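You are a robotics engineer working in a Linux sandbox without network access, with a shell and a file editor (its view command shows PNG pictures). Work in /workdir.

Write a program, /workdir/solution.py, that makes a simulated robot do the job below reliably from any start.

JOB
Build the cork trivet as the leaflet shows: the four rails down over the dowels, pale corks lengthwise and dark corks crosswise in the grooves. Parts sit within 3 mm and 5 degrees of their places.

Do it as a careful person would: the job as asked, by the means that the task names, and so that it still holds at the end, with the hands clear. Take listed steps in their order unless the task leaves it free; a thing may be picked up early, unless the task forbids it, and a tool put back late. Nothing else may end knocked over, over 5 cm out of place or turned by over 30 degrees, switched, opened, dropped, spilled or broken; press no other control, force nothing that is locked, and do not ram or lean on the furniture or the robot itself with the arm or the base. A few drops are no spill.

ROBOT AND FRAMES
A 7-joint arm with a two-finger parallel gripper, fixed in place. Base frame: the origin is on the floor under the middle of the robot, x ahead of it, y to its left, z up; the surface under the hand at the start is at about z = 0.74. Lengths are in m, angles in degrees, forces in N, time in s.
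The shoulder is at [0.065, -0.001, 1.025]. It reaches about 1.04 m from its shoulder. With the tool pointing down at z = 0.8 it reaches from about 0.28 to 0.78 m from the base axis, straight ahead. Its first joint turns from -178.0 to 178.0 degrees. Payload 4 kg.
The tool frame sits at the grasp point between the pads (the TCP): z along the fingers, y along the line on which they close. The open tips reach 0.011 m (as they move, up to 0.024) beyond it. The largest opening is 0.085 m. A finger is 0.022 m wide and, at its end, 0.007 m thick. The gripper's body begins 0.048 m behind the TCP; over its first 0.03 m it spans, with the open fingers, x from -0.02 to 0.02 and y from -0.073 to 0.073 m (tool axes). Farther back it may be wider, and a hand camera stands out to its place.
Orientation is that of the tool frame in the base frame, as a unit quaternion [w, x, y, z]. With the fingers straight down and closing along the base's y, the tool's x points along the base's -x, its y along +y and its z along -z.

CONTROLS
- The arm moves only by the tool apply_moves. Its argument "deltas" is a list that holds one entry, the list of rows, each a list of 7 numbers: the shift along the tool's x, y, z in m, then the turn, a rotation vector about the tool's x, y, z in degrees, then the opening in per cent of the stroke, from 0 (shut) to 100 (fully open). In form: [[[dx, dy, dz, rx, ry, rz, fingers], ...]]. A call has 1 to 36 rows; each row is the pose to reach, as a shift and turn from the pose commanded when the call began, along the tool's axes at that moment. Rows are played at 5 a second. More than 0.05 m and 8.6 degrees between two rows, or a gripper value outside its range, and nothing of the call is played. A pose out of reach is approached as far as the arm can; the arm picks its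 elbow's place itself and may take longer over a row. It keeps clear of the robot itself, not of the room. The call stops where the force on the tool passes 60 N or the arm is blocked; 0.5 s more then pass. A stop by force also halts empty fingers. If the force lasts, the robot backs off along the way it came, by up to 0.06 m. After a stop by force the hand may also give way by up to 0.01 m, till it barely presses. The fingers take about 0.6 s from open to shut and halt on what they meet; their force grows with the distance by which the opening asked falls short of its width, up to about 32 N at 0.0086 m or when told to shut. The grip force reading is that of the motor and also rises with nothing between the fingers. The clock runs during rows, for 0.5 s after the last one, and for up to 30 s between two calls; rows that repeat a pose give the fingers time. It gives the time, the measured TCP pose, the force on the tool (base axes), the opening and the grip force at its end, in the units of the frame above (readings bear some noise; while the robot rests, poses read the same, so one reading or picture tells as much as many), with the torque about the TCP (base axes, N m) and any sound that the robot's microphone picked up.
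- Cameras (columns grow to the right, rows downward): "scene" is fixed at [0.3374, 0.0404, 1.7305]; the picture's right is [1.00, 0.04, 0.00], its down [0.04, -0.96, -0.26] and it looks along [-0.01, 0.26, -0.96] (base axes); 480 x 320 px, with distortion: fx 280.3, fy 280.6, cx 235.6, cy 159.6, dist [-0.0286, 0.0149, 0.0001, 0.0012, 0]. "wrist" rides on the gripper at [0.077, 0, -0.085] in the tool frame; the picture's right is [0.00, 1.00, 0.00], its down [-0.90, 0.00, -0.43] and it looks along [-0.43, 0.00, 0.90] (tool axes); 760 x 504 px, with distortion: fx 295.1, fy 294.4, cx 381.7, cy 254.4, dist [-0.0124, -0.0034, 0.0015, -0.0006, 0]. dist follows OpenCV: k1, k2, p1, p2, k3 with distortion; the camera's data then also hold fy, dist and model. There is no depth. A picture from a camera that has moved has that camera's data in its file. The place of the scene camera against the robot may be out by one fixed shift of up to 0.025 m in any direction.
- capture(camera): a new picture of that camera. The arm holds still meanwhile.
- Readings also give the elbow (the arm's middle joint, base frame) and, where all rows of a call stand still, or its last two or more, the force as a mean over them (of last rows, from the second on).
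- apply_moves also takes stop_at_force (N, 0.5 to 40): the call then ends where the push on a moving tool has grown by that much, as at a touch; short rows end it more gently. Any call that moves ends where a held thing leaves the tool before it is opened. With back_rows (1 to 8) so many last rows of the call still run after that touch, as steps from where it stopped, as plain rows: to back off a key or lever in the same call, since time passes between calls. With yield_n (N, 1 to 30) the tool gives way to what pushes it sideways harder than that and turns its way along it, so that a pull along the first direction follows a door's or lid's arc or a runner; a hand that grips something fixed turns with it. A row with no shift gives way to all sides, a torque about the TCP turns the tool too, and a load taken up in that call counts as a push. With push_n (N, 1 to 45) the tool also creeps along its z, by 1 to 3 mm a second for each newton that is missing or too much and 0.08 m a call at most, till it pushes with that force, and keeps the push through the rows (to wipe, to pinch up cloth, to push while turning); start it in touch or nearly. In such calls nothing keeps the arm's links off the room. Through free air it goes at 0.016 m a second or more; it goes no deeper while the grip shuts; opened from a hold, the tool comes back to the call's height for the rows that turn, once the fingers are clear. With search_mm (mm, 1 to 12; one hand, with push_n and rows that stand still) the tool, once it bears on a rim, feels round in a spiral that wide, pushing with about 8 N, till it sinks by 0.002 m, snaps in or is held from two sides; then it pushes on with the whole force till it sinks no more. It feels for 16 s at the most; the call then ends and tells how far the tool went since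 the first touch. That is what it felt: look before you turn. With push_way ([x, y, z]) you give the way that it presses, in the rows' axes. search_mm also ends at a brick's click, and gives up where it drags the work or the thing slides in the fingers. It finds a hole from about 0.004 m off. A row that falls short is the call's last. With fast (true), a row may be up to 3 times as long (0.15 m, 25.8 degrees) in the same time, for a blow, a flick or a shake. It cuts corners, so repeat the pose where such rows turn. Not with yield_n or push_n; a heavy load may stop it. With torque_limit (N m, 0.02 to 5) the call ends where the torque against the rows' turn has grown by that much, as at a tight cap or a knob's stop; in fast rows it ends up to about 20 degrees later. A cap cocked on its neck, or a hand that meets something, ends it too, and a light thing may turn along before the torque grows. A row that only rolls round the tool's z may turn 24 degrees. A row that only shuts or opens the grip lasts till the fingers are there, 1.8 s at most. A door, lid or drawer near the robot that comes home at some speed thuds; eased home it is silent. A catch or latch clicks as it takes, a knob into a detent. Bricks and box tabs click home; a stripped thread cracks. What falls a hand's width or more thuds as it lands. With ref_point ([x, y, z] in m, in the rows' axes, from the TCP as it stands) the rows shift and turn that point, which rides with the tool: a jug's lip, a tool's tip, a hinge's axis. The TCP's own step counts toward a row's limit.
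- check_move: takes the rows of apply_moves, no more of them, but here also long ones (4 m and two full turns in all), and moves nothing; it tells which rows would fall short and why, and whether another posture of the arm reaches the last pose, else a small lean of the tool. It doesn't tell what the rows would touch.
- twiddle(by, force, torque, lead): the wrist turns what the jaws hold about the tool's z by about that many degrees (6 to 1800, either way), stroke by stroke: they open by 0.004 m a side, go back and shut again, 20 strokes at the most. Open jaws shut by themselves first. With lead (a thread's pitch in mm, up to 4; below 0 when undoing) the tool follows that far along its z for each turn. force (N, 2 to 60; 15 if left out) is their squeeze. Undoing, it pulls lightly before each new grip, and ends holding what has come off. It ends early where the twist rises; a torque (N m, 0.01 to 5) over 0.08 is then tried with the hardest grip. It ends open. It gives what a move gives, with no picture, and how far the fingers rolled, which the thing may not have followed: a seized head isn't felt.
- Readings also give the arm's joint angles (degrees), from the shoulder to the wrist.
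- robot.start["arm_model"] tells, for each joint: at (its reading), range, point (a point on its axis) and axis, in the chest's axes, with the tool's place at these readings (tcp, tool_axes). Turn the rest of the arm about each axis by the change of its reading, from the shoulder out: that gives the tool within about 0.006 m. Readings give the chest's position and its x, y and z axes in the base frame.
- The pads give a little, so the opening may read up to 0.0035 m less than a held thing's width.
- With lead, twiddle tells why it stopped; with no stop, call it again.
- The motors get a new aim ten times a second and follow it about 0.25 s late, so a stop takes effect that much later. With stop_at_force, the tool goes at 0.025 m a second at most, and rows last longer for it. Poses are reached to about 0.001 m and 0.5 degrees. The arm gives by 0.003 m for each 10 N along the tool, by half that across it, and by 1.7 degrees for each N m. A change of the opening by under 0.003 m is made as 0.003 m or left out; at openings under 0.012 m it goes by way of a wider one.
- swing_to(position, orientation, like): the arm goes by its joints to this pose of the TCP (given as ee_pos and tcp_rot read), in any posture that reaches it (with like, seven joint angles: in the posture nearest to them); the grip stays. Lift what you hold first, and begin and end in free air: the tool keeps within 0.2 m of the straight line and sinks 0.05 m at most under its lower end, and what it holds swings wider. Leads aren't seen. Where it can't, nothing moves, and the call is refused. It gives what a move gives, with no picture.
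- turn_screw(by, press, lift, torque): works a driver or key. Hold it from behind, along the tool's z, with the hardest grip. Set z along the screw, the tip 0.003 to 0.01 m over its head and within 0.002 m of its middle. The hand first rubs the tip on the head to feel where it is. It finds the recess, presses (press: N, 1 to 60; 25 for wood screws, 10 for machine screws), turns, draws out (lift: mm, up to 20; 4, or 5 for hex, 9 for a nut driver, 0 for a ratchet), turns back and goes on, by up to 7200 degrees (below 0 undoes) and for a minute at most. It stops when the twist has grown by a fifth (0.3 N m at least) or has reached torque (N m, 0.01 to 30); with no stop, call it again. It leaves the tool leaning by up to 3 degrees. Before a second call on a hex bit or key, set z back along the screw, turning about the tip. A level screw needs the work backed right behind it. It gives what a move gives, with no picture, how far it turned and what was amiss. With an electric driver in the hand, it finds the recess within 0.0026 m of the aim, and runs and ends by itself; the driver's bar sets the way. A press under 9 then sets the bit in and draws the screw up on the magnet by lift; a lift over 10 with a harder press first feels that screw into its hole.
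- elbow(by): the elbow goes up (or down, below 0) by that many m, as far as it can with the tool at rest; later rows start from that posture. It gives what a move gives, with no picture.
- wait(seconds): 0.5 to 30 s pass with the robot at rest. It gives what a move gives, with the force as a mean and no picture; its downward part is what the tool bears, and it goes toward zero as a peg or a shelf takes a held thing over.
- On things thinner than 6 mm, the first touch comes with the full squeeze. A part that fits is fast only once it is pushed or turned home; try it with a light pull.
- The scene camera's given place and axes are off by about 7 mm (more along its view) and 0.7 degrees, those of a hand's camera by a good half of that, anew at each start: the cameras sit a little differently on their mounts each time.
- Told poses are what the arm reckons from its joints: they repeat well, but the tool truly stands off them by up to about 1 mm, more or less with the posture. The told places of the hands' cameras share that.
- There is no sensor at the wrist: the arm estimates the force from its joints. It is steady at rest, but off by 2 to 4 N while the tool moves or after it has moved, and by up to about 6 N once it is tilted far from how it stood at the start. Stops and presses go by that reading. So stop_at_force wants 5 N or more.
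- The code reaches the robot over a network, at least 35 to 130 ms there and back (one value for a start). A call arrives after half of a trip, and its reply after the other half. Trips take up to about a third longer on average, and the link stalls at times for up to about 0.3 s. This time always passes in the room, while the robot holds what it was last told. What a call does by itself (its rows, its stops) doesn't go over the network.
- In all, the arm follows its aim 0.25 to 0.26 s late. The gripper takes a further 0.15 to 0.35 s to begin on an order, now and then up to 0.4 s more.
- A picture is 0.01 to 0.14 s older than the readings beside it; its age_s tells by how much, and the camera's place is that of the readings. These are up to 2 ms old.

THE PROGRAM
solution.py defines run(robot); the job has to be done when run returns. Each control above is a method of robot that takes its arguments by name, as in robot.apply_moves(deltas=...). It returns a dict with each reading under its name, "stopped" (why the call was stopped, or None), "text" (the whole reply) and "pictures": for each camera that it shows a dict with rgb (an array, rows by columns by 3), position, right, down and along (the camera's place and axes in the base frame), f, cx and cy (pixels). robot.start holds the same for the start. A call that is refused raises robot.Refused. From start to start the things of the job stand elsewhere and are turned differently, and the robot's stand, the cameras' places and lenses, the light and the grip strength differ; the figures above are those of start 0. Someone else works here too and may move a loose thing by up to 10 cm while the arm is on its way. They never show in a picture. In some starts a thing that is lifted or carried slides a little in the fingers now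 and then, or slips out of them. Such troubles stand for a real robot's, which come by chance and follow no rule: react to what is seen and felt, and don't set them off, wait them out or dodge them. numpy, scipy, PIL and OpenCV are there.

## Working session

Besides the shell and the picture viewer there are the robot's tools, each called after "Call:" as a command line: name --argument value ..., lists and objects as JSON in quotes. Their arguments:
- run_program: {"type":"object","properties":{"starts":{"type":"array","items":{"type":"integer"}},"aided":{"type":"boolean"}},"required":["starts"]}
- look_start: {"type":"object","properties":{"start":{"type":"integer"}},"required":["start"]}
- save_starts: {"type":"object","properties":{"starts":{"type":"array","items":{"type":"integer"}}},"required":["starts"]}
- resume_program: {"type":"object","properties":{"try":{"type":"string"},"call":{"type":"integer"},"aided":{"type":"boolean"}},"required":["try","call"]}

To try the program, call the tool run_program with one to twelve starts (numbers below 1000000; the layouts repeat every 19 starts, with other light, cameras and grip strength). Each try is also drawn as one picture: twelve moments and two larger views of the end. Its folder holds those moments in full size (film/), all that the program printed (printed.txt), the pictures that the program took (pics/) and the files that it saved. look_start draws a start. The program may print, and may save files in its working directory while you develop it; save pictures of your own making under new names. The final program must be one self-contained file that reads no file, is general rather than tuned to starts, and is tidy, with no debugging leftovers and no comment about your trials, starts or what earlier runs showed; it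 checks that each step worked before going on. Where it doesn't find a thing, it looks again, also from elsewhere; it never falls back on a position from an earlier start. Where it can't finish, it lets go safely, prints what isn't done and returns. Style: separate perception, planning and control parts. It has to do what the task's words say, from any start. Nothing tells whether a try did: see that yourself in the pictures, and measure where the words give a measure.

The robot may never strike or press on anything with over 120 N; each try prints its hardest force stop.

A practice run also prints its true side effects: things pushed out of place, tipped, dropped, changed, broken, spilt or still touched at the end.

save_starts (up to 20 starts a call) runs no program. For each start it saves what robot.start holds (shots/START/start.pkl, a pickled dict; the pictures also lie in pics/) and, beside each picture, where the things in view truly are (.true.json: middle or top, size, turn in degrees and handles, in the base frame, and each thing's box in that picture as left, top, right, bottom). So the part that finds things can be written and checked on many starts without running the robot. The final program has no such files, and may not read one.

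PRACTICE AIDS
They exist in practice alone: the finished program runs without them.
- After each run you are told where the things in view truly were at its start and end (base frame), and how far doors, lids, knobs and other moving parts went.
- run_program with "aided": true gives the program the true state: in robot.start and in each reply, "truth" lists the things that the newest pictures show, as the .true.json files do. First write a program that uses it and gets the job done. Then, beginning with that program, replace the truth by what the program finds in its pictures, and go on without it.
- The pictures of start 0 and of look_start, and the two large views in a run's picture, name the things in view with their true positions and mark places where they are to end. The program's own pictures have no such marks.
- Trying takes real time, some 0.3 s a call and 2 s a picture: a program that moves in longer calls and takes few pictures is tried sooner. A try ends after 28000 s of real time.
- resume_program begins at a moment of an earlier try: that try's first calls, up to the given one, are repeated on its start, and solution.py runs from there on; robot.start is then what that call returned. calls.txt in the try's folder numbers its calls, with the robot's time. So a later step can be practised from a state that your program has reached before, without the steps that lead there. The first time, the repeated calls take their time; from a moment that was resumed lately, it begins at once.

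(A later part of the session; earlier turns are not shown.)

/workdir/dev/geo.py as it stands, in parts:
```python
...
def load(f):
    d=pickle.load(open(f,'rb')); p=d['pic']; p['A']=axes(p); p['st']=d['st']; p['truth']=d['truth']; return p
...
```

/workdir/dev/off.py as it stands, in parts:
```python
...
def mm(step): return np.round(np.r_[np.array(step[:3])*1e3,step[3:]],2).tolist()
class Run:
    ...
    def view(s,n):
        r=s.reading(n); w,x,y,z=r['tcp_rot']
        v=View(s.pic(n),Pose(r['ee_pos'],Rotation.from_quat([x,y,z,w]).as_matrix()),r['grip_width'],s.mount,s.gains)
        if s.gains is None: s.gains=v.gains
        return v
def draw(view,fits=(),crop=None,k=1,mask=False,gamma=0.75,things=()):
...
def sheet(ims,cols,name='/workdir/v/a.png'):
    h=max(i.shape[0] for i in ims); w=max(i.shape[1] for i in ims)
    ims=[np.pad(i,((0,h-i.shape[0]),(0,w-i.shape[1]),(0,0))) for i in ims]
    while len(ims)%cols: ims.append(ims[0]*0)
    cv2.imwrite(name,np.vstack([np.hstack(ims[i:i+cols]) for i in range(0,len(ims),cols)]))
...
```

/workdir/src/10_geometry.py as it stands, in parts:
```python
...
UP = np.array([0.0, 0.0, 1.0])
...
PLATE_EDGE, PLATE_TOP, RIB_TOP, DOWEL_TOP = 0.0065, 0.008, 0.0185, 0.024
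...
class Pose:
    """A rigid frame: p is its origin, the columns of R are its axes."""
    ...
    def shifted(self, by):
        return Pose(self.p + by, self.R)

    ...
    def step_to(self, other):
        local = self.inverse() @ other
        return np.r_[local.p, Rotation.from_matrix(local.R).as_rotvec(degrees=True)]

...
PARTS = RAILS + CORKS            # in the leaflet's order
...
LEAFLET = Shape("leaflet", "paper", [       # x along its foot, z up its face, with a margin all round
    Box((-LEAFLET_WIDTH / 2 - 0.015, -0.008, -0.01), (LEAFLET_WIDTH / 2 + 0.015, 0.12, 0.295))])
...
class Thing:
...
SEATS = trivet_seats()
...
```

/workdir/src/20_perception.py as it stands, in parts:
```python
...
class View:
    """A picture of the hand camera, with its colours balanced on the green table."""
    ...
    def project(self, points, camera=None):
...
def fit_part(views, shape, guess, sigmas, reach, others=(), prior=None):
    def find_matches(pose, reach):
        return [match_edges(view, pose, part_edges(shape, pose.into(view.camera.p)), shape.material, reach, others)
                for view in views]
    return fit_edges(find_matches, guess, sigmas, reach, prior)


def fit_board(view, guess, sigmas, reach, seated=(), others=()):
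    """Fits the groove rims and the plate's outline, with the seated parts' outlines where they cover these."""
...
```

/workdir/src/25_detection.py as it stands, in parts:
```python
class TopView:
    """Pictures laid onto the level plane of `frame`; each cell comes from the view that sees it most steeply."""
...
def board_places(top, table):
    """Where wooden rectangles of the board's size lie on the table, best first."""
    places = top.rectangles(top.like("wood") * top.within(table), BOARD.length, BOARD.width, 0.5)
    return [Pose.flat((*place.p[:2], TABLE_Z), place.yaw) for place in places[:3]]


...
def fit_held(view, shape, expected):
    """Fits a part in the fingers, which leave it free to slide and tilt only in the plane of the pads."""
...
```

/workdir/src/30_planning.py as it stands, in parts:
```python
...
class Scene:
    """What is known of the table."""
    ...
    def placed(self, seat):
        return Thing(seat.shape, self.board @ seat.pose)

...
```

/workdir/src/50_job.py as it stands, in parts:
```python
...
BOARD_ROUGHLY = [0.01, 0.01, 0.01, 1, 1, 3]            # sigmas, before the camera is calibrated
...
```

```bash
cd /workdir && cut -c1-230 runs/009_start0/trace.txt | head -330
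```

```text
   0  > take_stock
   0   > sweep
   1    apply_moves 8 t=2 [0.1607, 0.4673, 1.1017] j [78, 23, 0, 67, 0, 90, 102] g 0.0852 F [0.3, -0.6, -0.8]
   2    swing_to  t=4 [-0.007, 0.4787, 1.1014] j [87, 26, -6, 64, -8, 92, 102] g 0.0852 F [-0.2, 1.1, -1.8]
   3    apply_moves 1 t=6 [-0.0081, 0.4789, 1.1016] j [87, 26, -6, 64, -8, 92, 102] g 0.0852 F [0.1, 0.2, -2.4]
   4    capture
   5    apply_moves 8 t=8 [0.2404, 0.4474, 1.1002] j [62, 25, 3, 65, -13, 93, 105] g 0.0852 F [0.4, 2.4, -0.1]
   6    capture
   7    apply_moves 8 t=10 [0.4414, 0.2983, 1.1015] j [40, 26, 15, 65, -17, 94, 109] g 0.0852 F [1.1, 1.7, -1.8]
   8    capture
   9    apply_moves 8 t=13 [0.5395, 0.0679, 1.1021] j [15, 26, 24, 65, -21, 95, 112] g 0.0852 F [-1.5, 1.6, -1.2]
  10    capture
  11    apply_moves 8 t=15 [0.5073, -0.1805, 1.1012] j [-9, 27, 35, 66, -26, 96, 115] g 0.0852 F [1.7, 1.2, 1.2]
  12    capture
  13    apply_moves 8 t=18 [0.3581, -0.381, 1.1022] j [-36, 28, 43, 66, -29, 98, 119] g 0.0852 F [2.2, 0.9, 0.1]
  14    capture
  15    apply_moves 8 t=20 [0.1277, -0.4779, 1.1027] j [-61, 30, 52, 66, -33, 100, 121] g 0.0852 F [1.9, 0.7, 0.7]
  16    capture
  17    apply_moves 8 t=22 [-0.1211, -0.4483, 1.1007] j [-89, 32, 59, 66, -37, 102, 124] g 0.0852 F [-0.5, -0.4, -1.7]
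  18    capture
  18   find_leaflet leaflet [0.492, 0.568, 0.74] -52 up[0.0, -0.34, 0.94] (2.99s)
  18   > calibrate
  19    apply_moves 34 t=34 [0.4696, 0.3106, 0.9092] j [35, 42, 13, 74, -23, 78, 130] g 0.0852 F [-1.0, -0.3, -1.2]
  20    apply_moves 3 t=36 [0.4191, 0.3839, 0.9008] j [41, 43, 8, 73, -23, 76, 130] g 0.0852 F [-0.7, 0.2, -1.4]
  21    capture
  21    find_board 0.98/0.98 [1.84, 0.15, 8.3, -0.19, 0.22, -2.01] (0.32s)
  22    apply_moves 9 t=39 [0.4127, 0.4164, 0.844] j [68, 46, 28, 80, -18, 60, 78] g 0.0852 F [0.4, 1.2, 0.5]
  23    capture
  23    find_board 0.48/0.58 [-1.18, 1.81, 3.31, 1.23, -1.97, -0.04] (0.32s)
  24    apply_moves 8 t=42 [0.2736, 0.375, 0.8118] j [77, 32, 26, 119, -41, 26, 57] g 0.0852 F [1.6, 1.7, 0.7]
  25    capture
  25    find_board 0.51/0.48 [-0.83, 1.58, 3.94, -1.72, 2.02, -0.09] (0.31s)
  26    apply_moves 7 t=44 [0.3501, 0.3463, 0.8504] j [80, 39, 47, 103, -35, 54, 18] g 0.0852 F [-0.3, 0.3, 0.4]
  27    capture
  27    find_board 0.99/0.97 [1.26, 3.64, 7.33, -0.1, 0.23, -0.03] (0.30s)
  28    apply_moves 8 t=47 [0.3226, 0.4812, 0.8434] j [86, 54, 53, 79, -46, 73, -32] g 0.0852 F [1.3, -0.9, -0.4]
  29    capture
  29    find_board 0.99/1.00 [2.93, 0.23, 6.61, -0.11, -0.02, -0.03] (0.29s)
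  30    apply_moves 9 t=50 [0.2954, 0.4713, 0.8155] j [107, 69, 71, 77, -39, 74, -86] g 0.0852 F [2.8, 0.8, 1.4]
  31    capture
  31    find_board 0.98/0.97 [-3.01, -3.08, 7.95, -0.19, -0.21, -0.04] (0.29s)
  31    calibrate ([0.27, -0.08, 7.82, -0.09, -0.13, 0.49], [0.3465, 0.4167, 0.7401], -45.25, 0.18860039152429653) (0.10s)
  31   find_parts 
          dark cork [0.51, 0.1827, 0.755] 61 up[-0.0, 0.0, 1.0]
          dark cork [0.5598, 0.155, 0.754] 64 up[-0.0, 0.0, 1.0]
          dark cork [0.4685, 0.109, 0.7544] 60 up[0.0, -0.0, 1.0]
          dark cork [0.4186, 0.1368, 0.7541] 58 up[0.0, 0.0, 1.0]
          dark cork [0.5182, 0.081, 0.754] 63 up[0.0, -0.0, 1.0]
          dark cork [0.4604, 0.2106, 0.7552] 57 up[-0.0, -0.0, 1.0]
          long rail [0.2309, 0.2786, 0.7477] 147 up[-0.0, 0.01, 1.0]
          long rail [0.2556, 0.3534, 0.7478] 138 up[0.0, 0.0, 1.0]
          pale cork [0.09, 0.5646, 0.7548] 153 up[-0.0, 0.0, 1.0]
          short rail [0.4269, 0.3016, 0.7479] 45 up[-0.0, -0.01, 1.0]
          pale cork [0.116, 0.6153, 0.7547] 156 up[-0.0, 0.0, 1.0]
          short rail [0.3092, 0.5867, 0.7481] 62 up[0.0, 0.01, -1.0]
          pale cork [0.0641, 0.5137, 0.7548] 150 up[-0.0, 0.0, 1.0]
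          pale cork [-0.0105, 0.5508, 0.7566] 150 up[0.0, 0.0, 1.0]
          pale cork [0.0411, 0.6523, 0.7562] 156 up[-0.0, 0.0, 1.0]
          pale cork [0.0153, 0.6015, 0.7563] 153 up[-0.0, 0.0, 1.0] (3.84s)
  31   > inspect
  31    > view_board
  32     apply_moves 15 t=58 [0.3057, 0.3749, 0.8609] j [87, 30, 40, 115, -32, 34, 18] g 0.0852 F [-0.6, 2.0, -1.5]
  33     capture
  33     fit_board 0.96/0.94 [0.1, -0.38, -0.2, -0.05, 0.01, 0.04] (0.04s)
  34    elbow  t=60 [0.3057, 0.3751, 0.8611] j [68, 26, 14, 114, -8, 29, -5] g 0.0852 F [-0.2, 0.8, -0.1] None ['out of reach, approached as far as the arm can: row 1']
  34  > pick
  34   choose_part long rail [0.2556, 0.3534, 0.7478] 138 up[0.0, 0.0, 1.0] (0.03s)
  34   plan_grasp ([0.2496, 0.359, 0.7728], 'lean', [-0.0, 0.0, 0.0], 'tw 75', 0.034, True, np.float64(0.0)) (0.02s)
  35   apply_moves 14 t=63 [0.2492, 0.3585, 0.8524] j [50, 29, -16, 110, 11, 42, 64] g 0.0343 F [-1.1, 1.0, 1.1]
  35   > sight_part
  36    capture
  36    fit_loose long rail 0.99/0.95 [-0.29, -0.75, 0.17, 0.03, -0.2, 0.09] z 0.7480 (0.04s)
  36   plan_grasp ([0.2504, 0.3593, 0.773], 'lean', [0.0, 0.0, -0.0], 'tw 76', 0.034, True, np.float64(0.0)) (0.02s)
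  37   apply_moves 3 t=65 [0.2497, 0.3597, 0.8032] j [52, 35, -14, 112, 14, 34, 62] g 0.0343 F [-0.8, -0.4, 3.2]
  38    apply_moves 8 t=67 [0.2506, 0.3592, 0.7731] j [52, 39, -13, 113, 15, 30, 62] g 0.0343 F [-1.4, -0.4, 1.5]
  38   feel left 0.0000 (0.01s)
  39   apply_moves 1 t=68 [0.2506, 0.3592, 0.7729] j [52, 39, -13, 113, 15, 30, 62] g 0.016 F [-1.3, -0.4, 1.5] None ['mean force: [-1.35, -0.39, 1.53]']
  40   apply_moves 3 t=69 [0.2509, 0.3598, 0.8036] j [51, 35, -15, 112, 14, 35, 63] g 0.0 F [-0.4, -0.6, 0.2] stopped in row 3: the held thing left the tool; the commande ['stopped in row 3: the held thing left the tool; the comma
  40   !! pick the long rail slipped out of the fingers
  40  > take_stock
  40   > sweep
  41    apply_moves 12 t=72 [0.1186, 0.5601, 1.1019] j [66, 42, -34, 41, 11, 102, 89] g 0.0848 F [0.1, -2.2, -0.9]
  42    capture
  43    apply_moves 9 t=75 [0.3907, 0.4551, 1.0985] j [37, 41, -30, 42, 7, 101, 91] g 0.0848 F [-0.8, 0.3, -1.2]
  44    capture
  45    apply_moves 9 t=78 [0.5736, 0.2292, 1.1026] j [9, 40, -24, 42, 4, 101, 92] g 0.0848 F [-2.8, 1.0, 0.2]
  46    capture
  47    apply_moves 9 t=80 [0.6194, -0.059, 1.1027] j [-19, 40, -18, 42, 0, 101, 95] g 0.0848 F [-1.1, 1.4, -0.8]
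  48    capture
  49    apply_moves 9 t=83 [0.5149, -0.33, 1.102] j [-46, 39, -12, 42, -4, 101, 97] g 0.0848 F [0.7, 2.6, 0.0]
  50    capture
  51    apply_moves 9 t=85 [0.2891, -0.5131, 1.102] j [-73, 39, -3, 42, -9, 102, 99] g 0.0848 F [0.7, 0.3, 0.4]
  52    capture
  53    apply_moves 9 t=88 [0.0012, -0.559, 1.1012] j [-101, 38, 3, 43, -13, 102, 101] g 0.0848 F [1.5, -0.5, 1.1]
  54    capture
  54   find_leaflet leaflet [0.496, 0.556, 0.74] -52 up[0.0, -0.34, 0.94] (2.81s)
  54   find_parts 
          long rail [0.2624, 0.3614, 0.7471] 143 up[0.0, 1.0, -0.01]
          pale cork [-0.0111, 0.5517, 0.7544] 150 up[0.0, 0.0, 1.0]
          dark cork [0.4675, 0.1072, 0.7525] 61 up[0.0, -0.0, 1.0]
          dark cork [0.5095, 0.1821, 0.7535] 61 up[0.0, -0.0, 1.0]
          dark cork [0.5594, 0.1543, 0.7535] 64 up[0.0, -0.0, 1.0]
          dark cork [0.5187, 0.0815, 0.7548] 64 up[-0.0, 0.0, 1.0]
          dark cork [0.4174, 0.1352, 0.7524] 58 up[0.0, 0.0, 1.0]
          dark cork [0.4596, 0.21, 0.7536] 58 up[0.0, 0.0, 1.0]
          pale cork [0.0147, 0.6026, 0.7541] 153 up[0.0, -0.0, 1.0]
          pale cork [0.041, 0.653, 0.7555] 156 up[-0.0, 0.0, 1.0]
          pale cork [0.0648, 0.5133, 0.7566] 150 up[0.0, 0.0, 1.0]
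          pale cork [0.1162, 0.6146, 0.7562] 156 up[0.0, -0.0, 1.0]
          pale cork [0.0905, 0.564, 0.7563] 153 up[-0.0, 0.0, 1.0]
          long rail [0.2309, 0.2778, 0.7478] 147 up[0.0, 0.0, 1.0]
          short rail [0.4267, 0.3029, 0.7478] 45 up[0.0, 0.02, 1.0]
          short rail [0.3067, 0.5841, 0.7478] 62 up[-0.0, 0.02, 1.0] (3.78s)
  54   > inspect
  54    > view_board
  55     apply_moves 36 t=104 [0.3113, 0.37, 0.8603] j [49, 27, -12, 114, 16, 30, -25] g 0.0848 F [1.5, 0.0, 0.1]
  56     capture
  56     fit_board 0.96/0.96 [-2.25, 0.6, -0.0, -0.04, -0.01, -2.54] (0.05s)
  56  > pick
  56   choose_part long rail [0.2624, 0.3614, 0.7471] 143 up[0.0, 1.0, -0.01] (0.03s)
  56   plan_grasp ([0.256, 0.3666, 0.7741], 'lean', [-0.0, 0.0, 0.0], 'tw 81', 0.034, False, np.float64(-52.0)) (0.03s)
  57   apply_moves 14 t=107 [0.2559, 0.3667, 0.8543] j [33, 36, -42, 107, 31, 49, 52] g 0.0343 F [-0.6, -0.2, -1.1]
  57   > sight_part
  58    capture
  58    fit_loose long rail 0.98/1.00 [-0.59, 1.44, 0.45, 0.15, -0.09, 0.9] z 0.7486 (0.03s)
  58   plan_grasp ([0.2572, 0.3664, 0.7756], 'lean', [-0.0, 1.0, 0.0], 'tw 82', 0.034, False, np.float64(-52.0)) (0.02s)
  59   apply_moves 3 t=109 [0.2574, 0.3658, 0.8052] j [36, 41, -38, 109, 35, 42, 49] g 0.0343 F [0.1, 0.8, 2.4]
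  60    apply_moves 8 t=111 [0.257, 0.3671, 0.776] j [37, 44, -35, 110, 38, 38, 47] g 0.0343 F [0.5, -1.6, 1.7]
  60   feel left 0.0000 (0.01s)
  61   apply_moves 1 t=112 [0.2571, 0.3662, 0.7758] j [37, 44, -35, 110, 38, 38, 47] g 0.016 F [1.1, -0.8, 0.9] None ['mean force: [1.03, -0.99, 1.06]']
  62   apply_moves 3 t=113 [0.2577, 0.3667, 0.8062] j [35, 41, -38, 109, 34, 42, 50] g 0.016 F [-1.0, 0.7, -1.8]
  62  > set_down
  63   capture
  63   fit_part long rail 0.71/0.41 [1.78, -0.9, -1.94, 0.02, 1.11, -0.02] (0.02s)
  63   fit_part long rail 0.71/0.41 [1.81, -0.91, -1.99, 0.0, 1.14, -0.01] (0.04s)
  63   plan_rest ([0.2016, 0.595, 0.7744], 'lean', [-6.0, -52.0, 0.0], 'tw -16') (0.04s)
  64   apply_moves 19 t=118 [0.2006, 0.5954, 0.8147] j [101, 66, 5, 63, 47, 76, -38] g 0.016 F [0.7, 0.1, -0.9]
  65    apply_moves 10 t=121 [0.2019, 0.5948, 0.7809] j [101, 68, 5, 63, 48, 73, -41] g 0.016 F [1.3, 0.9, 0.3] stopped in row 10: the force on the tool changed by as much  ["stopped in row 10: the force on the tool changed by as 
  65   feel left 0.0065 (0.01s)
  66   apply_moves 4 t=122 [0.2012, 0.5952, 0.8209] j [101, 65, 5, 63, 47, 76, -38] g 0.016 F [-0.3, 1.2, -2.1]
  66   !! set_down something lies where the part was to be set down
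  66  > set_down
  67   capture
  67   fit_part long rail 0.66/0.32 [0.34, 1.1, -0.12, -0.01, 0.11, -0.27] (0.02s)
  67   fit_part long rail 0.65/0.32 [0.35, 1.13, -0.15, 0.03, 0.13, -0.29] (0.03s)
  67   plan_rest ([0.6285, 0.0339, 0.7744], 'lean', [-48.0, -21.0, 0.0], 'tw -6') (0.04s)
  68   apply_moves 36 t=130 [0.6135, 0.0967, 0.8204] j [46, 56, 21, 88, 43, 52, -36] g 0.016 F [0.5, 1.7, -1.9]
  69   apply_moves 5 t=132 [0.6287, 0.0338, 0.8139] j [42, 58, 23, 88, 43, 51, -38] g 0.016 F [0.6, 2.1, 1.6]
  70    apply_moves 10 t=134 [0.6284, 0.0337, 0.7745] j [43, 63, 24, 88, 44, 48, -41] g 0.016 F [2.7, -0.9, 0.7]
  70   feel left 0.0000 (0.01s)
  71   apply_moves 1 t=135 [0.6285, 0.0338, 0.7748] j [43, 63, 24, 88, 44, 48, -41] g 0.024 F [2.7, -1.0, 1.1] None ['mean force: [2.69, -0.95, 0.94]']
  72   apply_moves 4 t=137 [0.6285, 0.0337, 0.8146] j [42, 58, 24, 88, 44, 50, -38] g 0.024 F [-0.8, 1.5, 0.5]
  72  > take_stock
  72   > sweep
  73    apply_moves 26 t=143 [0.1423, 0.3762, 1.067] j [44, 22, -44, 82, 9, 89, 93] g 0.0848 F [-0.5, 0.5, -0.5]
  74    apply_moves 3 t=144 [0.0699, 0.4046, 1.1015] j [47, 21, -48, 79, 4, 88, 93] g 0.0848 F [1.2, -0.6, -1.5]
  75    capture
  76    apply_moves 7 t=146 [0.2708, 0.346, 1.1008] j [23, 18, -38, 80, 0, 87, 97] g 0.0848 F [-2.6, 1.7, -1.3]
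  77    capture
  78    apply_moves 7 t=148 [0.414, 0.1937, 1.1009] j [0, 16, -27, 80, -4, 87, 100] g 0.0848 F [0.8, 3.5, 1.0]
  79    capture
  80    apply_moves 7 t=150 [0.4652, -0.0088, 1.1018] j [-20, 15, -14, 80, -8, 88, 104] g 0.0848 F [0.5, 0.3, -0.2]
  81    capture
  82    apply_moves 7 t=153 [0.404, -0.2107, 1.1016] j [-41, 14, -1, 81, -11, 88, 108] g 0.0848 F [1.7, 1.6, -0.8]
  83    capture
  84    apply_moves 7 t=155 [0.2538, -0.3544, 1.102] j [-61, 14, 12, 81, -14, 89, 110] g 0.0848 F [2.1, 0.9, -0.4]
  85    capture
  86    apply_moves 7 t=157 [0.0508, -0.4041, 1.1026] j [-81, 15, 26, 81, -17, 90, 114] g 0.0848 F [1.3, -1.5, -1.4]
  87    capture
  87   find_leaflet leaflet [0.492, 0.564, 0.74] -52 up[0.0, -0.34, 0.94] (2.64s)
  87   find_parts 
          dark cork [0.5097, 0.182, 0.7546] 61 up[0.0, -0.0, 1.0]
          dark cork [0.4188, 0.1366, 0.7539] 58 up[-0.0, -0.0, 1.0]
          dark cork [0.4686, 0.1087, 0.754] 61 up[-0.0, 0.0, 1.0]
          dark cork [0.4598, 0.2099, 0.755] 58 up[-0.0, -0.0, 1.0]
          dark cork [0.5185, 0.0808, 0.7542] 64 up[-0.0, 0.0, 1.0]
          dark cork [0.5606, 0.1556, 0.7524] 64 up[0.0, -0.0, 1.0]
          pale cork [0.0147, 0.6032, 0.7533] 153 up[0.0, -0.0, 1.0]
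          pale cork [-0.0108, 0.5519, 0.7539] 150 up[0.0, -0.0, 1.0]
          pale cork [0.0411, 0.6535, 0.7542] 156 up[0.0, -0.0, 1.0]
          short rail [0.3072, 0.583, 0.7477] 62 up[-0.0, 0.0, 1.0]
          short rail [0.4269, 0.3019, 0.7481] 45 up[-0.0, -0.01, 1.0]
          long rail [0.6343, 0.0055, 0.7475] 24 up[-0.0, 1.0, 0.02]
          pale cork [0.1165, 0.6142, 0.7555] 156 up[-0.0, 0.0, 1.0]
          long rail [0.232, 0.2767, 0.748] 147 up[-0.0, -0.01, -1.0]
          pale cork [0.0909, 0.563, 0.7565] 153 up[-0.0, 0.0, 1.0]
          pale cork [0.0651, 0.5125, 0.7563] 150 up[0.0, -0.0, 1.0] (3.48s)
  87   > inspect
  87    > view_board
  88     apply_moves 30 t=171 [0.3037, 0.3702, 0.8576] j [53, 26, -6, 114, 10, 29, -20] g 0.0848 F [0.3, -1.2, 1.5]
  89     capture
  89     fit_board 0.96/0.96 [0.8, 3.27, 0.13, -0.03, -0.01, -2.52] (0.04s)
  89  > pick
  89   choose_part long rail [0.232, 0.2767, 0.748] 147 up[-0.0, -0.01, -1.0] (0.02s)
  89   plan_grasp ([0.2252, 0.2814, 0.7749], 'lean', [-1.0, 0.0, 0.0], 'tw 87', 0.034, False, np.float64(52.0)) (0.02s)
  90   apply_moves 16 t=175 [0.2256, 0.281, 0.8549] j [29, 26, -40, 123, 26, 40, 60] g 0.034 F [1.1, 0.3, 0.6]
  90   > sight_part
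  91    capture
  91    fit_loose long rail 0.99/0.95 [0.4, 0.66, 0.17, -179.02, -0.05, 0.24] z 0.7478 (0.12s)
  91   plan_grasp ([0.2255, 0.2825, 0.7728], 'lean', [-1.0, 1.0, 0.0], 'tw 88', 0.034, True, np.float64(0.0)) (0.02s)
  92   apply_moves 3 t=176 [0.2254, 0.2828, 0.8025] j [35, 33, -33, 125, 33, 33, 54] g 0.034 F [-0.1, -1.4, 0.5]
  93    apply_moves 8 t=178 [0.2258, 0.2831, 0.7734] j [38, 37, -28, 126, 37, 27, 51] g 0.034 F [-1.2, -1.1, 1.4]
  93   feel left 0.0000 (0.01s)
  94   apply_moves 1 t=180 [0.2254, 0.2827, 0.7735] j [39, 37, -28, 126, 38, 27, 50] g 0.016 F [-1.6, -1.1, 1.3] None ['mean force: [-1.39, -0.95, 1.41]']
  95   apply_moves 3 t=181 [0.2252, 0.2831, 0.8037] j [35, 33, -33, 125, 33, 33, 54] g 0.016 F [-2.0, -0.9, -1.6]
  95  > assemble
  95   > insert
  96    apply_moves 18 t=185 [0.403, 0.4834, 0.8089] j [40, 55, -30, 71, 28, 61, 62] g 0.016 F [-0.6, 0.1, -0.8]
  97    capture
  97    fit_part long rail 0.99/0.57 [-0.24, -0.53, -1.33, -0.07, -0.37, -0.37] (0.02s)
  97    fit_board 0.92/0.98 [-0.53, 0.52, -0.2, -0.16, -0.1, -0.02] (0.04s)
  98    apply_moves 2 t=186 [0.3879, 0.468, 0.8082] j [39, 53, -30, 76, 29, 58, 60] g 0.016 F [0.7, -0.6, -1.6]
  99     apply_moves 6 t=188 [0.3871, 0.4685, 0.7834] j [40, 55, -29, 76, 30, 56, 59] g 0.016 F [0.1, -0.5, -1.2]
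  99    feel left 0.0000 (0.01s)
 100    capture
 100    fit_part long rail 0.71/0.86 [0.64, -0.27, -0.04, -0.04, 0.2, 0.07] (0.02s)
 100    fit_board 0.71/1.00 [-0.09, 0.19, -0.19, -0.11, -0.11, 0.02] (0.03s)
 100    on_dowels (np.True_, [-0.27, -0.0, 1.15, -0.67, 0.22, 179.99]) (0.00s)
 101   apply_moves 1 t=189 [0.3871, 0.4685, 0.7833] j [40, 55, -29, 77, 30, 56, 59] g 0.024 F [0.2, -0.5, -0.9] None ['mean force: [0.12, -0.49, -0.99]']
 102   apply_moves 3 t=190 [0.3865, 0.469, 0.8083] j [40, 53, -30, 76, 29, 59, 60] g 0.024 F [1.0, -1.5, -0.7]
 102   > press_home
 103    apply_moves 1 t=191 [0.3865, 0.469, 0.8082] j [40, 53, -30, 76, 29, 59, 60] g 0.0 F [0.8, -1.4, -0.4] None ['mean force: [0.79, -1.34, -0.43]']
 104     apply_moves 7 t=194 [0.3944, 0.4626, 0.7875] j [39, 55, -30, 77, 29, 56, 60] g 0.0 F [0.2, 0.8, 1.8] stopped in row 7: the force on the tool changed by as much a ["stopped in row 7: the force on the tool changed by as muc
 104    feel left 0.0068 (0.01s)
 105    apply_moves 2 t=195 [0.3941, 0.4626, 0.7996] j [39, 54, -30, 77, 29, 57, 61] g 0.0 F [0.9, -0.6, -3.4]
 105   > inspect
 105    > view_board
 106     apply_moves 17 t=199 [0.3056, 0.3757, 0.8617] j [54, 26, -6, 113, 10, 30, -22] g 0.0852 F [1.1, -0.9, -0.3]
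 107     capture
 107     fit_board 0.87/0.92 [0.32, -0.7, -0.21, -0.08, -0.03, -0.01] (0.05s)
 107    fit_part long rail 0.53/0.66 [-0.61, 0.08, -1.52, 0.0, -0.11, -0.1] (0.02s)
 107  > pick
 107   choose_part long rail [0.6343, 0.0055, 0.7475] 24 up[-0.0, 1.0, 0.02] (0.02s)
 107   plan_grasp ([0.6417, 0.0092, 0.7744], 'lean', [-1.0, -0.0, 0.0], 'tw 22', 0.034, False, np.float64(-52.0)) (0.02s)
 108   apply_moves 14 t=203 [0.6419, 0.01, 0.8552] j [-1, 46, -4, 73, 4, 60, 20] g 0.0337 F [0.6, 2.2, -2.1]
 108   > sight_part
 109    capture
 109    fit_loose long rail 1.00/1.00 [-0.51, -0.11, -0.24, 0.1, -0.1, 0.5] z 0.7474 (0.03s)
 109   plan_grasp ([0.6409, 0.0091, 0.7744], 'lean', [-1.0, -1.0, 0.0], 'tw 22', 0.034, False, np.float64(-52.0)) (0.02s)
 110   apply_moves 3 t=205 [0.6402, 0.0089, 0.8046] j [-1, 50, -4, 75, 4, 54, 20] g 0.0337 F [-0.1, 1.3, 0.1]
 111    apply_moves 8 t=207 [0.6416, 0.0086, 0.7743] j [0, 52, -3, 77, 4, 50, 19] g 0.0337 F [-0.6, -0.5, -0.2]
 111   feel left 0.0000 (0.01s)
 112   apply_moves 1 t=209 [0.6416, 0.0086, 0.7745] j [0, 52, -3, 77, 4, 50, 19] g 0.016 F [-0.5, -0.6, -0.1] None ['mean force: [-0.53, -0.53, -0.06]']
 113   apply_moves 3 t=210 [0.6413, 0.0084, 0.8043] j [-1, 50, -4, 76, 4, 54, 19] g 0.016 F [0.5, 0.7, -3.1]
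 113  > set_down
 114   capture
 114   fit_part long rail 0.79/0.36 [1.58, -0.08, -0.96, 0.01, 0.9, -0.21] (0.02s)
 114   fit_part long rail 0.79/0.36 [1.6, -0.08, -0.98, 0.01, 0.93, -0.21] (0.03s)
 114   plan_rest None (0.02s)
 114   !! set_down there is no room to set the long rail down
 114  > set_down
 115   capture
 115   fit_part long rail 0.79/0.36 [0.08, -0.04, 0.09, 0.01, -0.0, -0.01] (0.02s)
 115   fit_part long rail 0.79/0.36 [0.08, -0.04, 0.09, 0.02, 0.0, -0.01] (0.03s)
 115   plan_rest None (0.02s)
 115   !! set_down there is no room to set the long rail down
 115  > set_down
 116   capture
 116   fit_part long rail 0.77/0.36 [0.07, -0.04, 0.01, 0.01, 0.03, 0.0] (0.02s)
 116   fit_part long rail 0.77/0.36 [0.07, -0.03, 0.01, 0.03, 0.03, 0.0] (0.03s)
 116   plan_rest None (0.02s)
 116   !! set_down there is no room to set the long rail down
 116  > set_down
 117   capture
 117   fit_part long rail 0.77/0.32 [0.04, -0.0, 0.02, 0.01, 0.02, -0.0] (0.02s)
 117   fit_part long rail 0.77/0.32 [0.04, 0.0, 0.01, 0.03, 0.02, -0.0] (0.03s)
 117   plan_rest None (0.02s)
 117   !! set_down there is no room to set the long rail down
 117  > set_down
 118   capture
 118   fit_part long rail 0.77/0.36 [-0.0, -0.01, -0.09, 0.01, -0.01, -0.0] (0.02s)
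 118   fit_part long rail 0.78/0.36 [0.01, -0.01, -0.09, 0.01, -0.01, 0.0] (0.03s)
 118   plan_rest None (0.02s)
 118   !! set_down there is no room to set the long rail down
 118  > set_down
 119   capture
 119   fit_part long rail 0.78/0.32 [0.06, 0.01, -0.04, 0.0, 0.06, -0.0] (0.02s)
 119   fit_part long rail 0.78/0.32 [0.06, 0.01, -0.04, 0.0, 0.07, -0.0] (0.03s)
 119   plan_rest None (0.02s)
 119   !! set_down there is no room to set the long rail down
 119  > set_down
 120   capture
 120   fit_part long rail 0.78/0.36 [-0.06, 0.06, -0.06, 0.0, 0.04, -0.0] (0.02s)
 120   fit_part long rail 0.78/0.36 [-0.06, 0.06, -0.06, 0.02, 0.02, -0.0] (0.03s)
 120   plan_rest None (0.02s)
 120   !! set_down there is no room to set the long rail down
 120  > set_down
 121   capture
 121   fit_part long rail 0.76/0.32 [-0.01, 0.0, 0.04, 0.01, -0.02, -0.0] (0.02s)
 121   fit_part long rail 0.76/0.32 [-0.01, 0.0, 0.03, 0.03, -0.02, -0.0] (0.03s)
 121   plan_rest None (0.02s)
 121   !! set_down there is no room to set the long rail down
 121  > set_down
 122   capture
 122   fit_part long rail 0.77/0.36 [-0.07, -0.01, 0.02, 0.0, -0.01, 0.0] (0.02s)
 122   fit_part long rail 0.77/0.36 [-0.07, -0.01, 0.01, 0.01, -0.01, 0.0] (0.03s)
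 122   plan_rest None (0.02s)
 122   !! set_down there is no room to set the long rail down
 122  > set_down
 123   capture
 123   fit_part long rail 0.79/0.36 [0.02, 0.01, 0.03, 0.0, -0.01, -0.02] (0.02s)
 123   fit_part long rail 0.79/0.36 [0.02, 0.01, 0.02, 0.02, -0.02, -0.02] (0.03s)
 123   plan_rest None (0.02s)
 123   !! set_down there is no room to set the long rail down
 123  > set_down
 124   capture
 124   fit_part long rail 0.78/0.32 [0.06, -0.01, 0.01, 0.0, 0.01, 0.02] (0.02s)
 124   fit_part long rail 0.78/0.32 [0.06, -0.01, 0.0, 0.01, -0.0, 0.02] (0.03s)
 124   plan_rest None (0.02s)
 124   !! set_down there is no room to set the long rail down
 124  > set_down
 125   capture
 125   fit_part long rail 0.79/0.36 [0.07, -0.06, 0.06, 0.01, -0.07, 0.01] (0.02s)
 125   fit_part long rail 0.79/0.36 [0.07, -0.05, 0.06, 0.04, -0.07, 0.01] (0.03s)
 125   plan_rest None (0.02s)
 125   !! set_down there is no room to set the long rail down
 125  > set_down
 126   capture
 126   fit_part long rail 0.79/0.36 [0.06, 0.01, 0.03, 0.0, 0.07, -0.01] (0.02s)
 126   fit_part long rail 0.79/0.36 [0.06, 0.01, 0.03, 0.01, 0.07, -0.01] (0.03s)
 126   plan_rest None (0.02s)
 126   !! set_down there is no room to set the long rail down
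 126  > set_down
 127   capture
 127   fit_part long rail 0.79/0.36 [-0.03, -0.0, 0.0, 0.0, -0.03, 0.01] (0.02s)
 127   fit_part long rail 0.79/0.36 [-0.02, -0.0, -0.0, 0.01, -0.03, 0.01] (0.03s)
 127   plan_rest None (0.02s)
 127   !! set_down there is no room to set the long rail down
 127  > finish
 128    apply_moves 16 t=214 [0.6416, 0.0086, 0.7743] j [-1, 52, -3, 77, 5, 50, 19] g 0.016 F [-0.5, -0.4, 4.2] stopped in row 10: the force on the tool changed by as much  ["stopped in row 10: the force on the tool changed by as 
```

View /workdir/runs/009_start0/film.png

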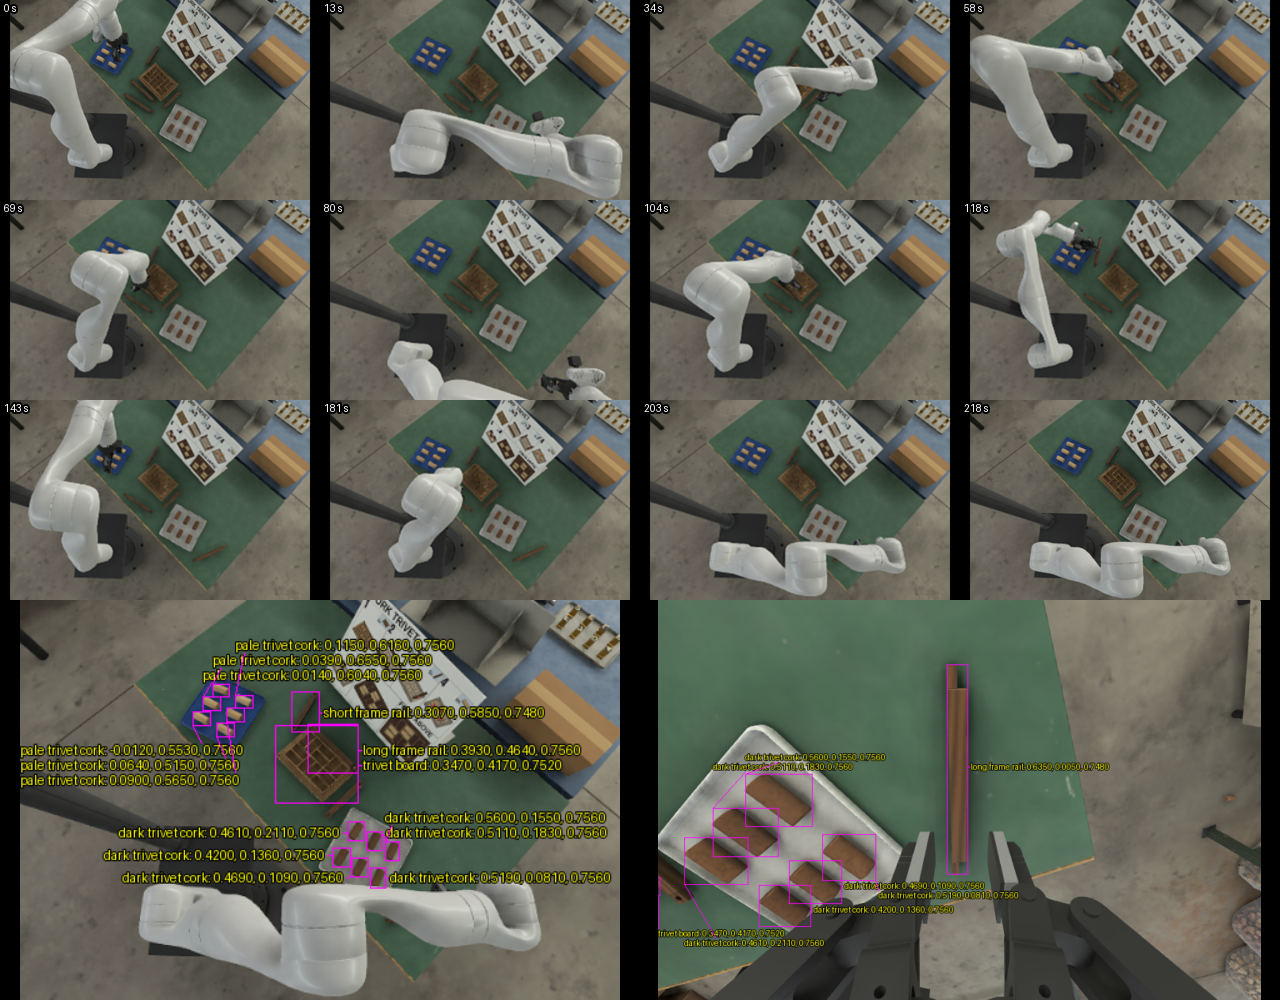

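```bash
cd /workdir && cat >> dev/off.py <<'E'
def P(x): return None if x is None else Pose(*x)
BYNAME={s.name:s for s in PARTS}
class Try(Run):
    """a traced job run: views carry the mount and gains of their moment"""
    def __init__(s,d):
        super().__init__(d); s.states=pickle.load(open(s.d+'/states.pkl','rb')); last=s.states[max(s.states)]
        s.mount=P(last['mount']); s.gains=last['gains']
    def scene(s,n):
        t=s.states[n]
        return Scene(t['table'],t['leaflet'] and Thing(LEAFLET,P(t['leaflet'])),P(t['board']),[SEATS[i] for i in t['seated']],[Thing(BYNAME[a],P(b)) for a,b in t['loose']])
    def held(s,n):
        h=s.states[n]['held']; return h and Thing(BYNAME[h[0]],s.view(n).tool@P(h[1]))
    def where(s,*names): return [n for n,t in s.states.items() if tuple(t['stack'][-len(names):])==names]
def around(view,point,w,h):
    c=view.project(np.asarray(point)); return (int(np.clip(c[0]-w/2,0,view.width-w)),int(np.clip(c[1]-h/2,0,view.height-h)),w,h)
E
cat > dev/t4.py <<'E'
exec(open('/workdir/dev/off.py').read())
R=Try('009_start0'); ims=[]
sc=R.scene(107)
for n in (23,25):
    v=R.view(n); f=fit_board(v,sc.board,BOARD_ROUGHLY,0.007); print(f.support)
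    v0=View(v.picture,v.tool,v.opening,Pose(),R.gains); near=R.scene(n).board
    top=TopView([v0], near.shifted(UP * RIB_TOP), (0.28, 0.28), 0.002)
    print([mm(sc.board.step_to(p)) for p in board_places(top,sc.table)])
    ims.append(draw(v,[f],mask=True))
v=R.view(107); seat=sc.seated[0]; f=fit_part([v],seat.shape,sc.placed(seat).pose,[0.003, 0.003, 0.001, 0.1, 0.5, 3], 0.003)
ims.append(draw(v,[f],around(v,sc.board.p,380,252),2))
v=R.view(100); h=R.held(100); f=fit_held(v,h.shape,h.pose); ims.append(draw(v,[f]))
sheet(ims,2)
E
python3 dev/t4.py
```

```text
0.988538303359044
[[-3.07, 3.02, 0.0, 0.0, 0.0, 0.51]]
0.9886662683511072
[[-3.04, -0.98, 0.0, 0.0, 0.0, 0.51]]
```

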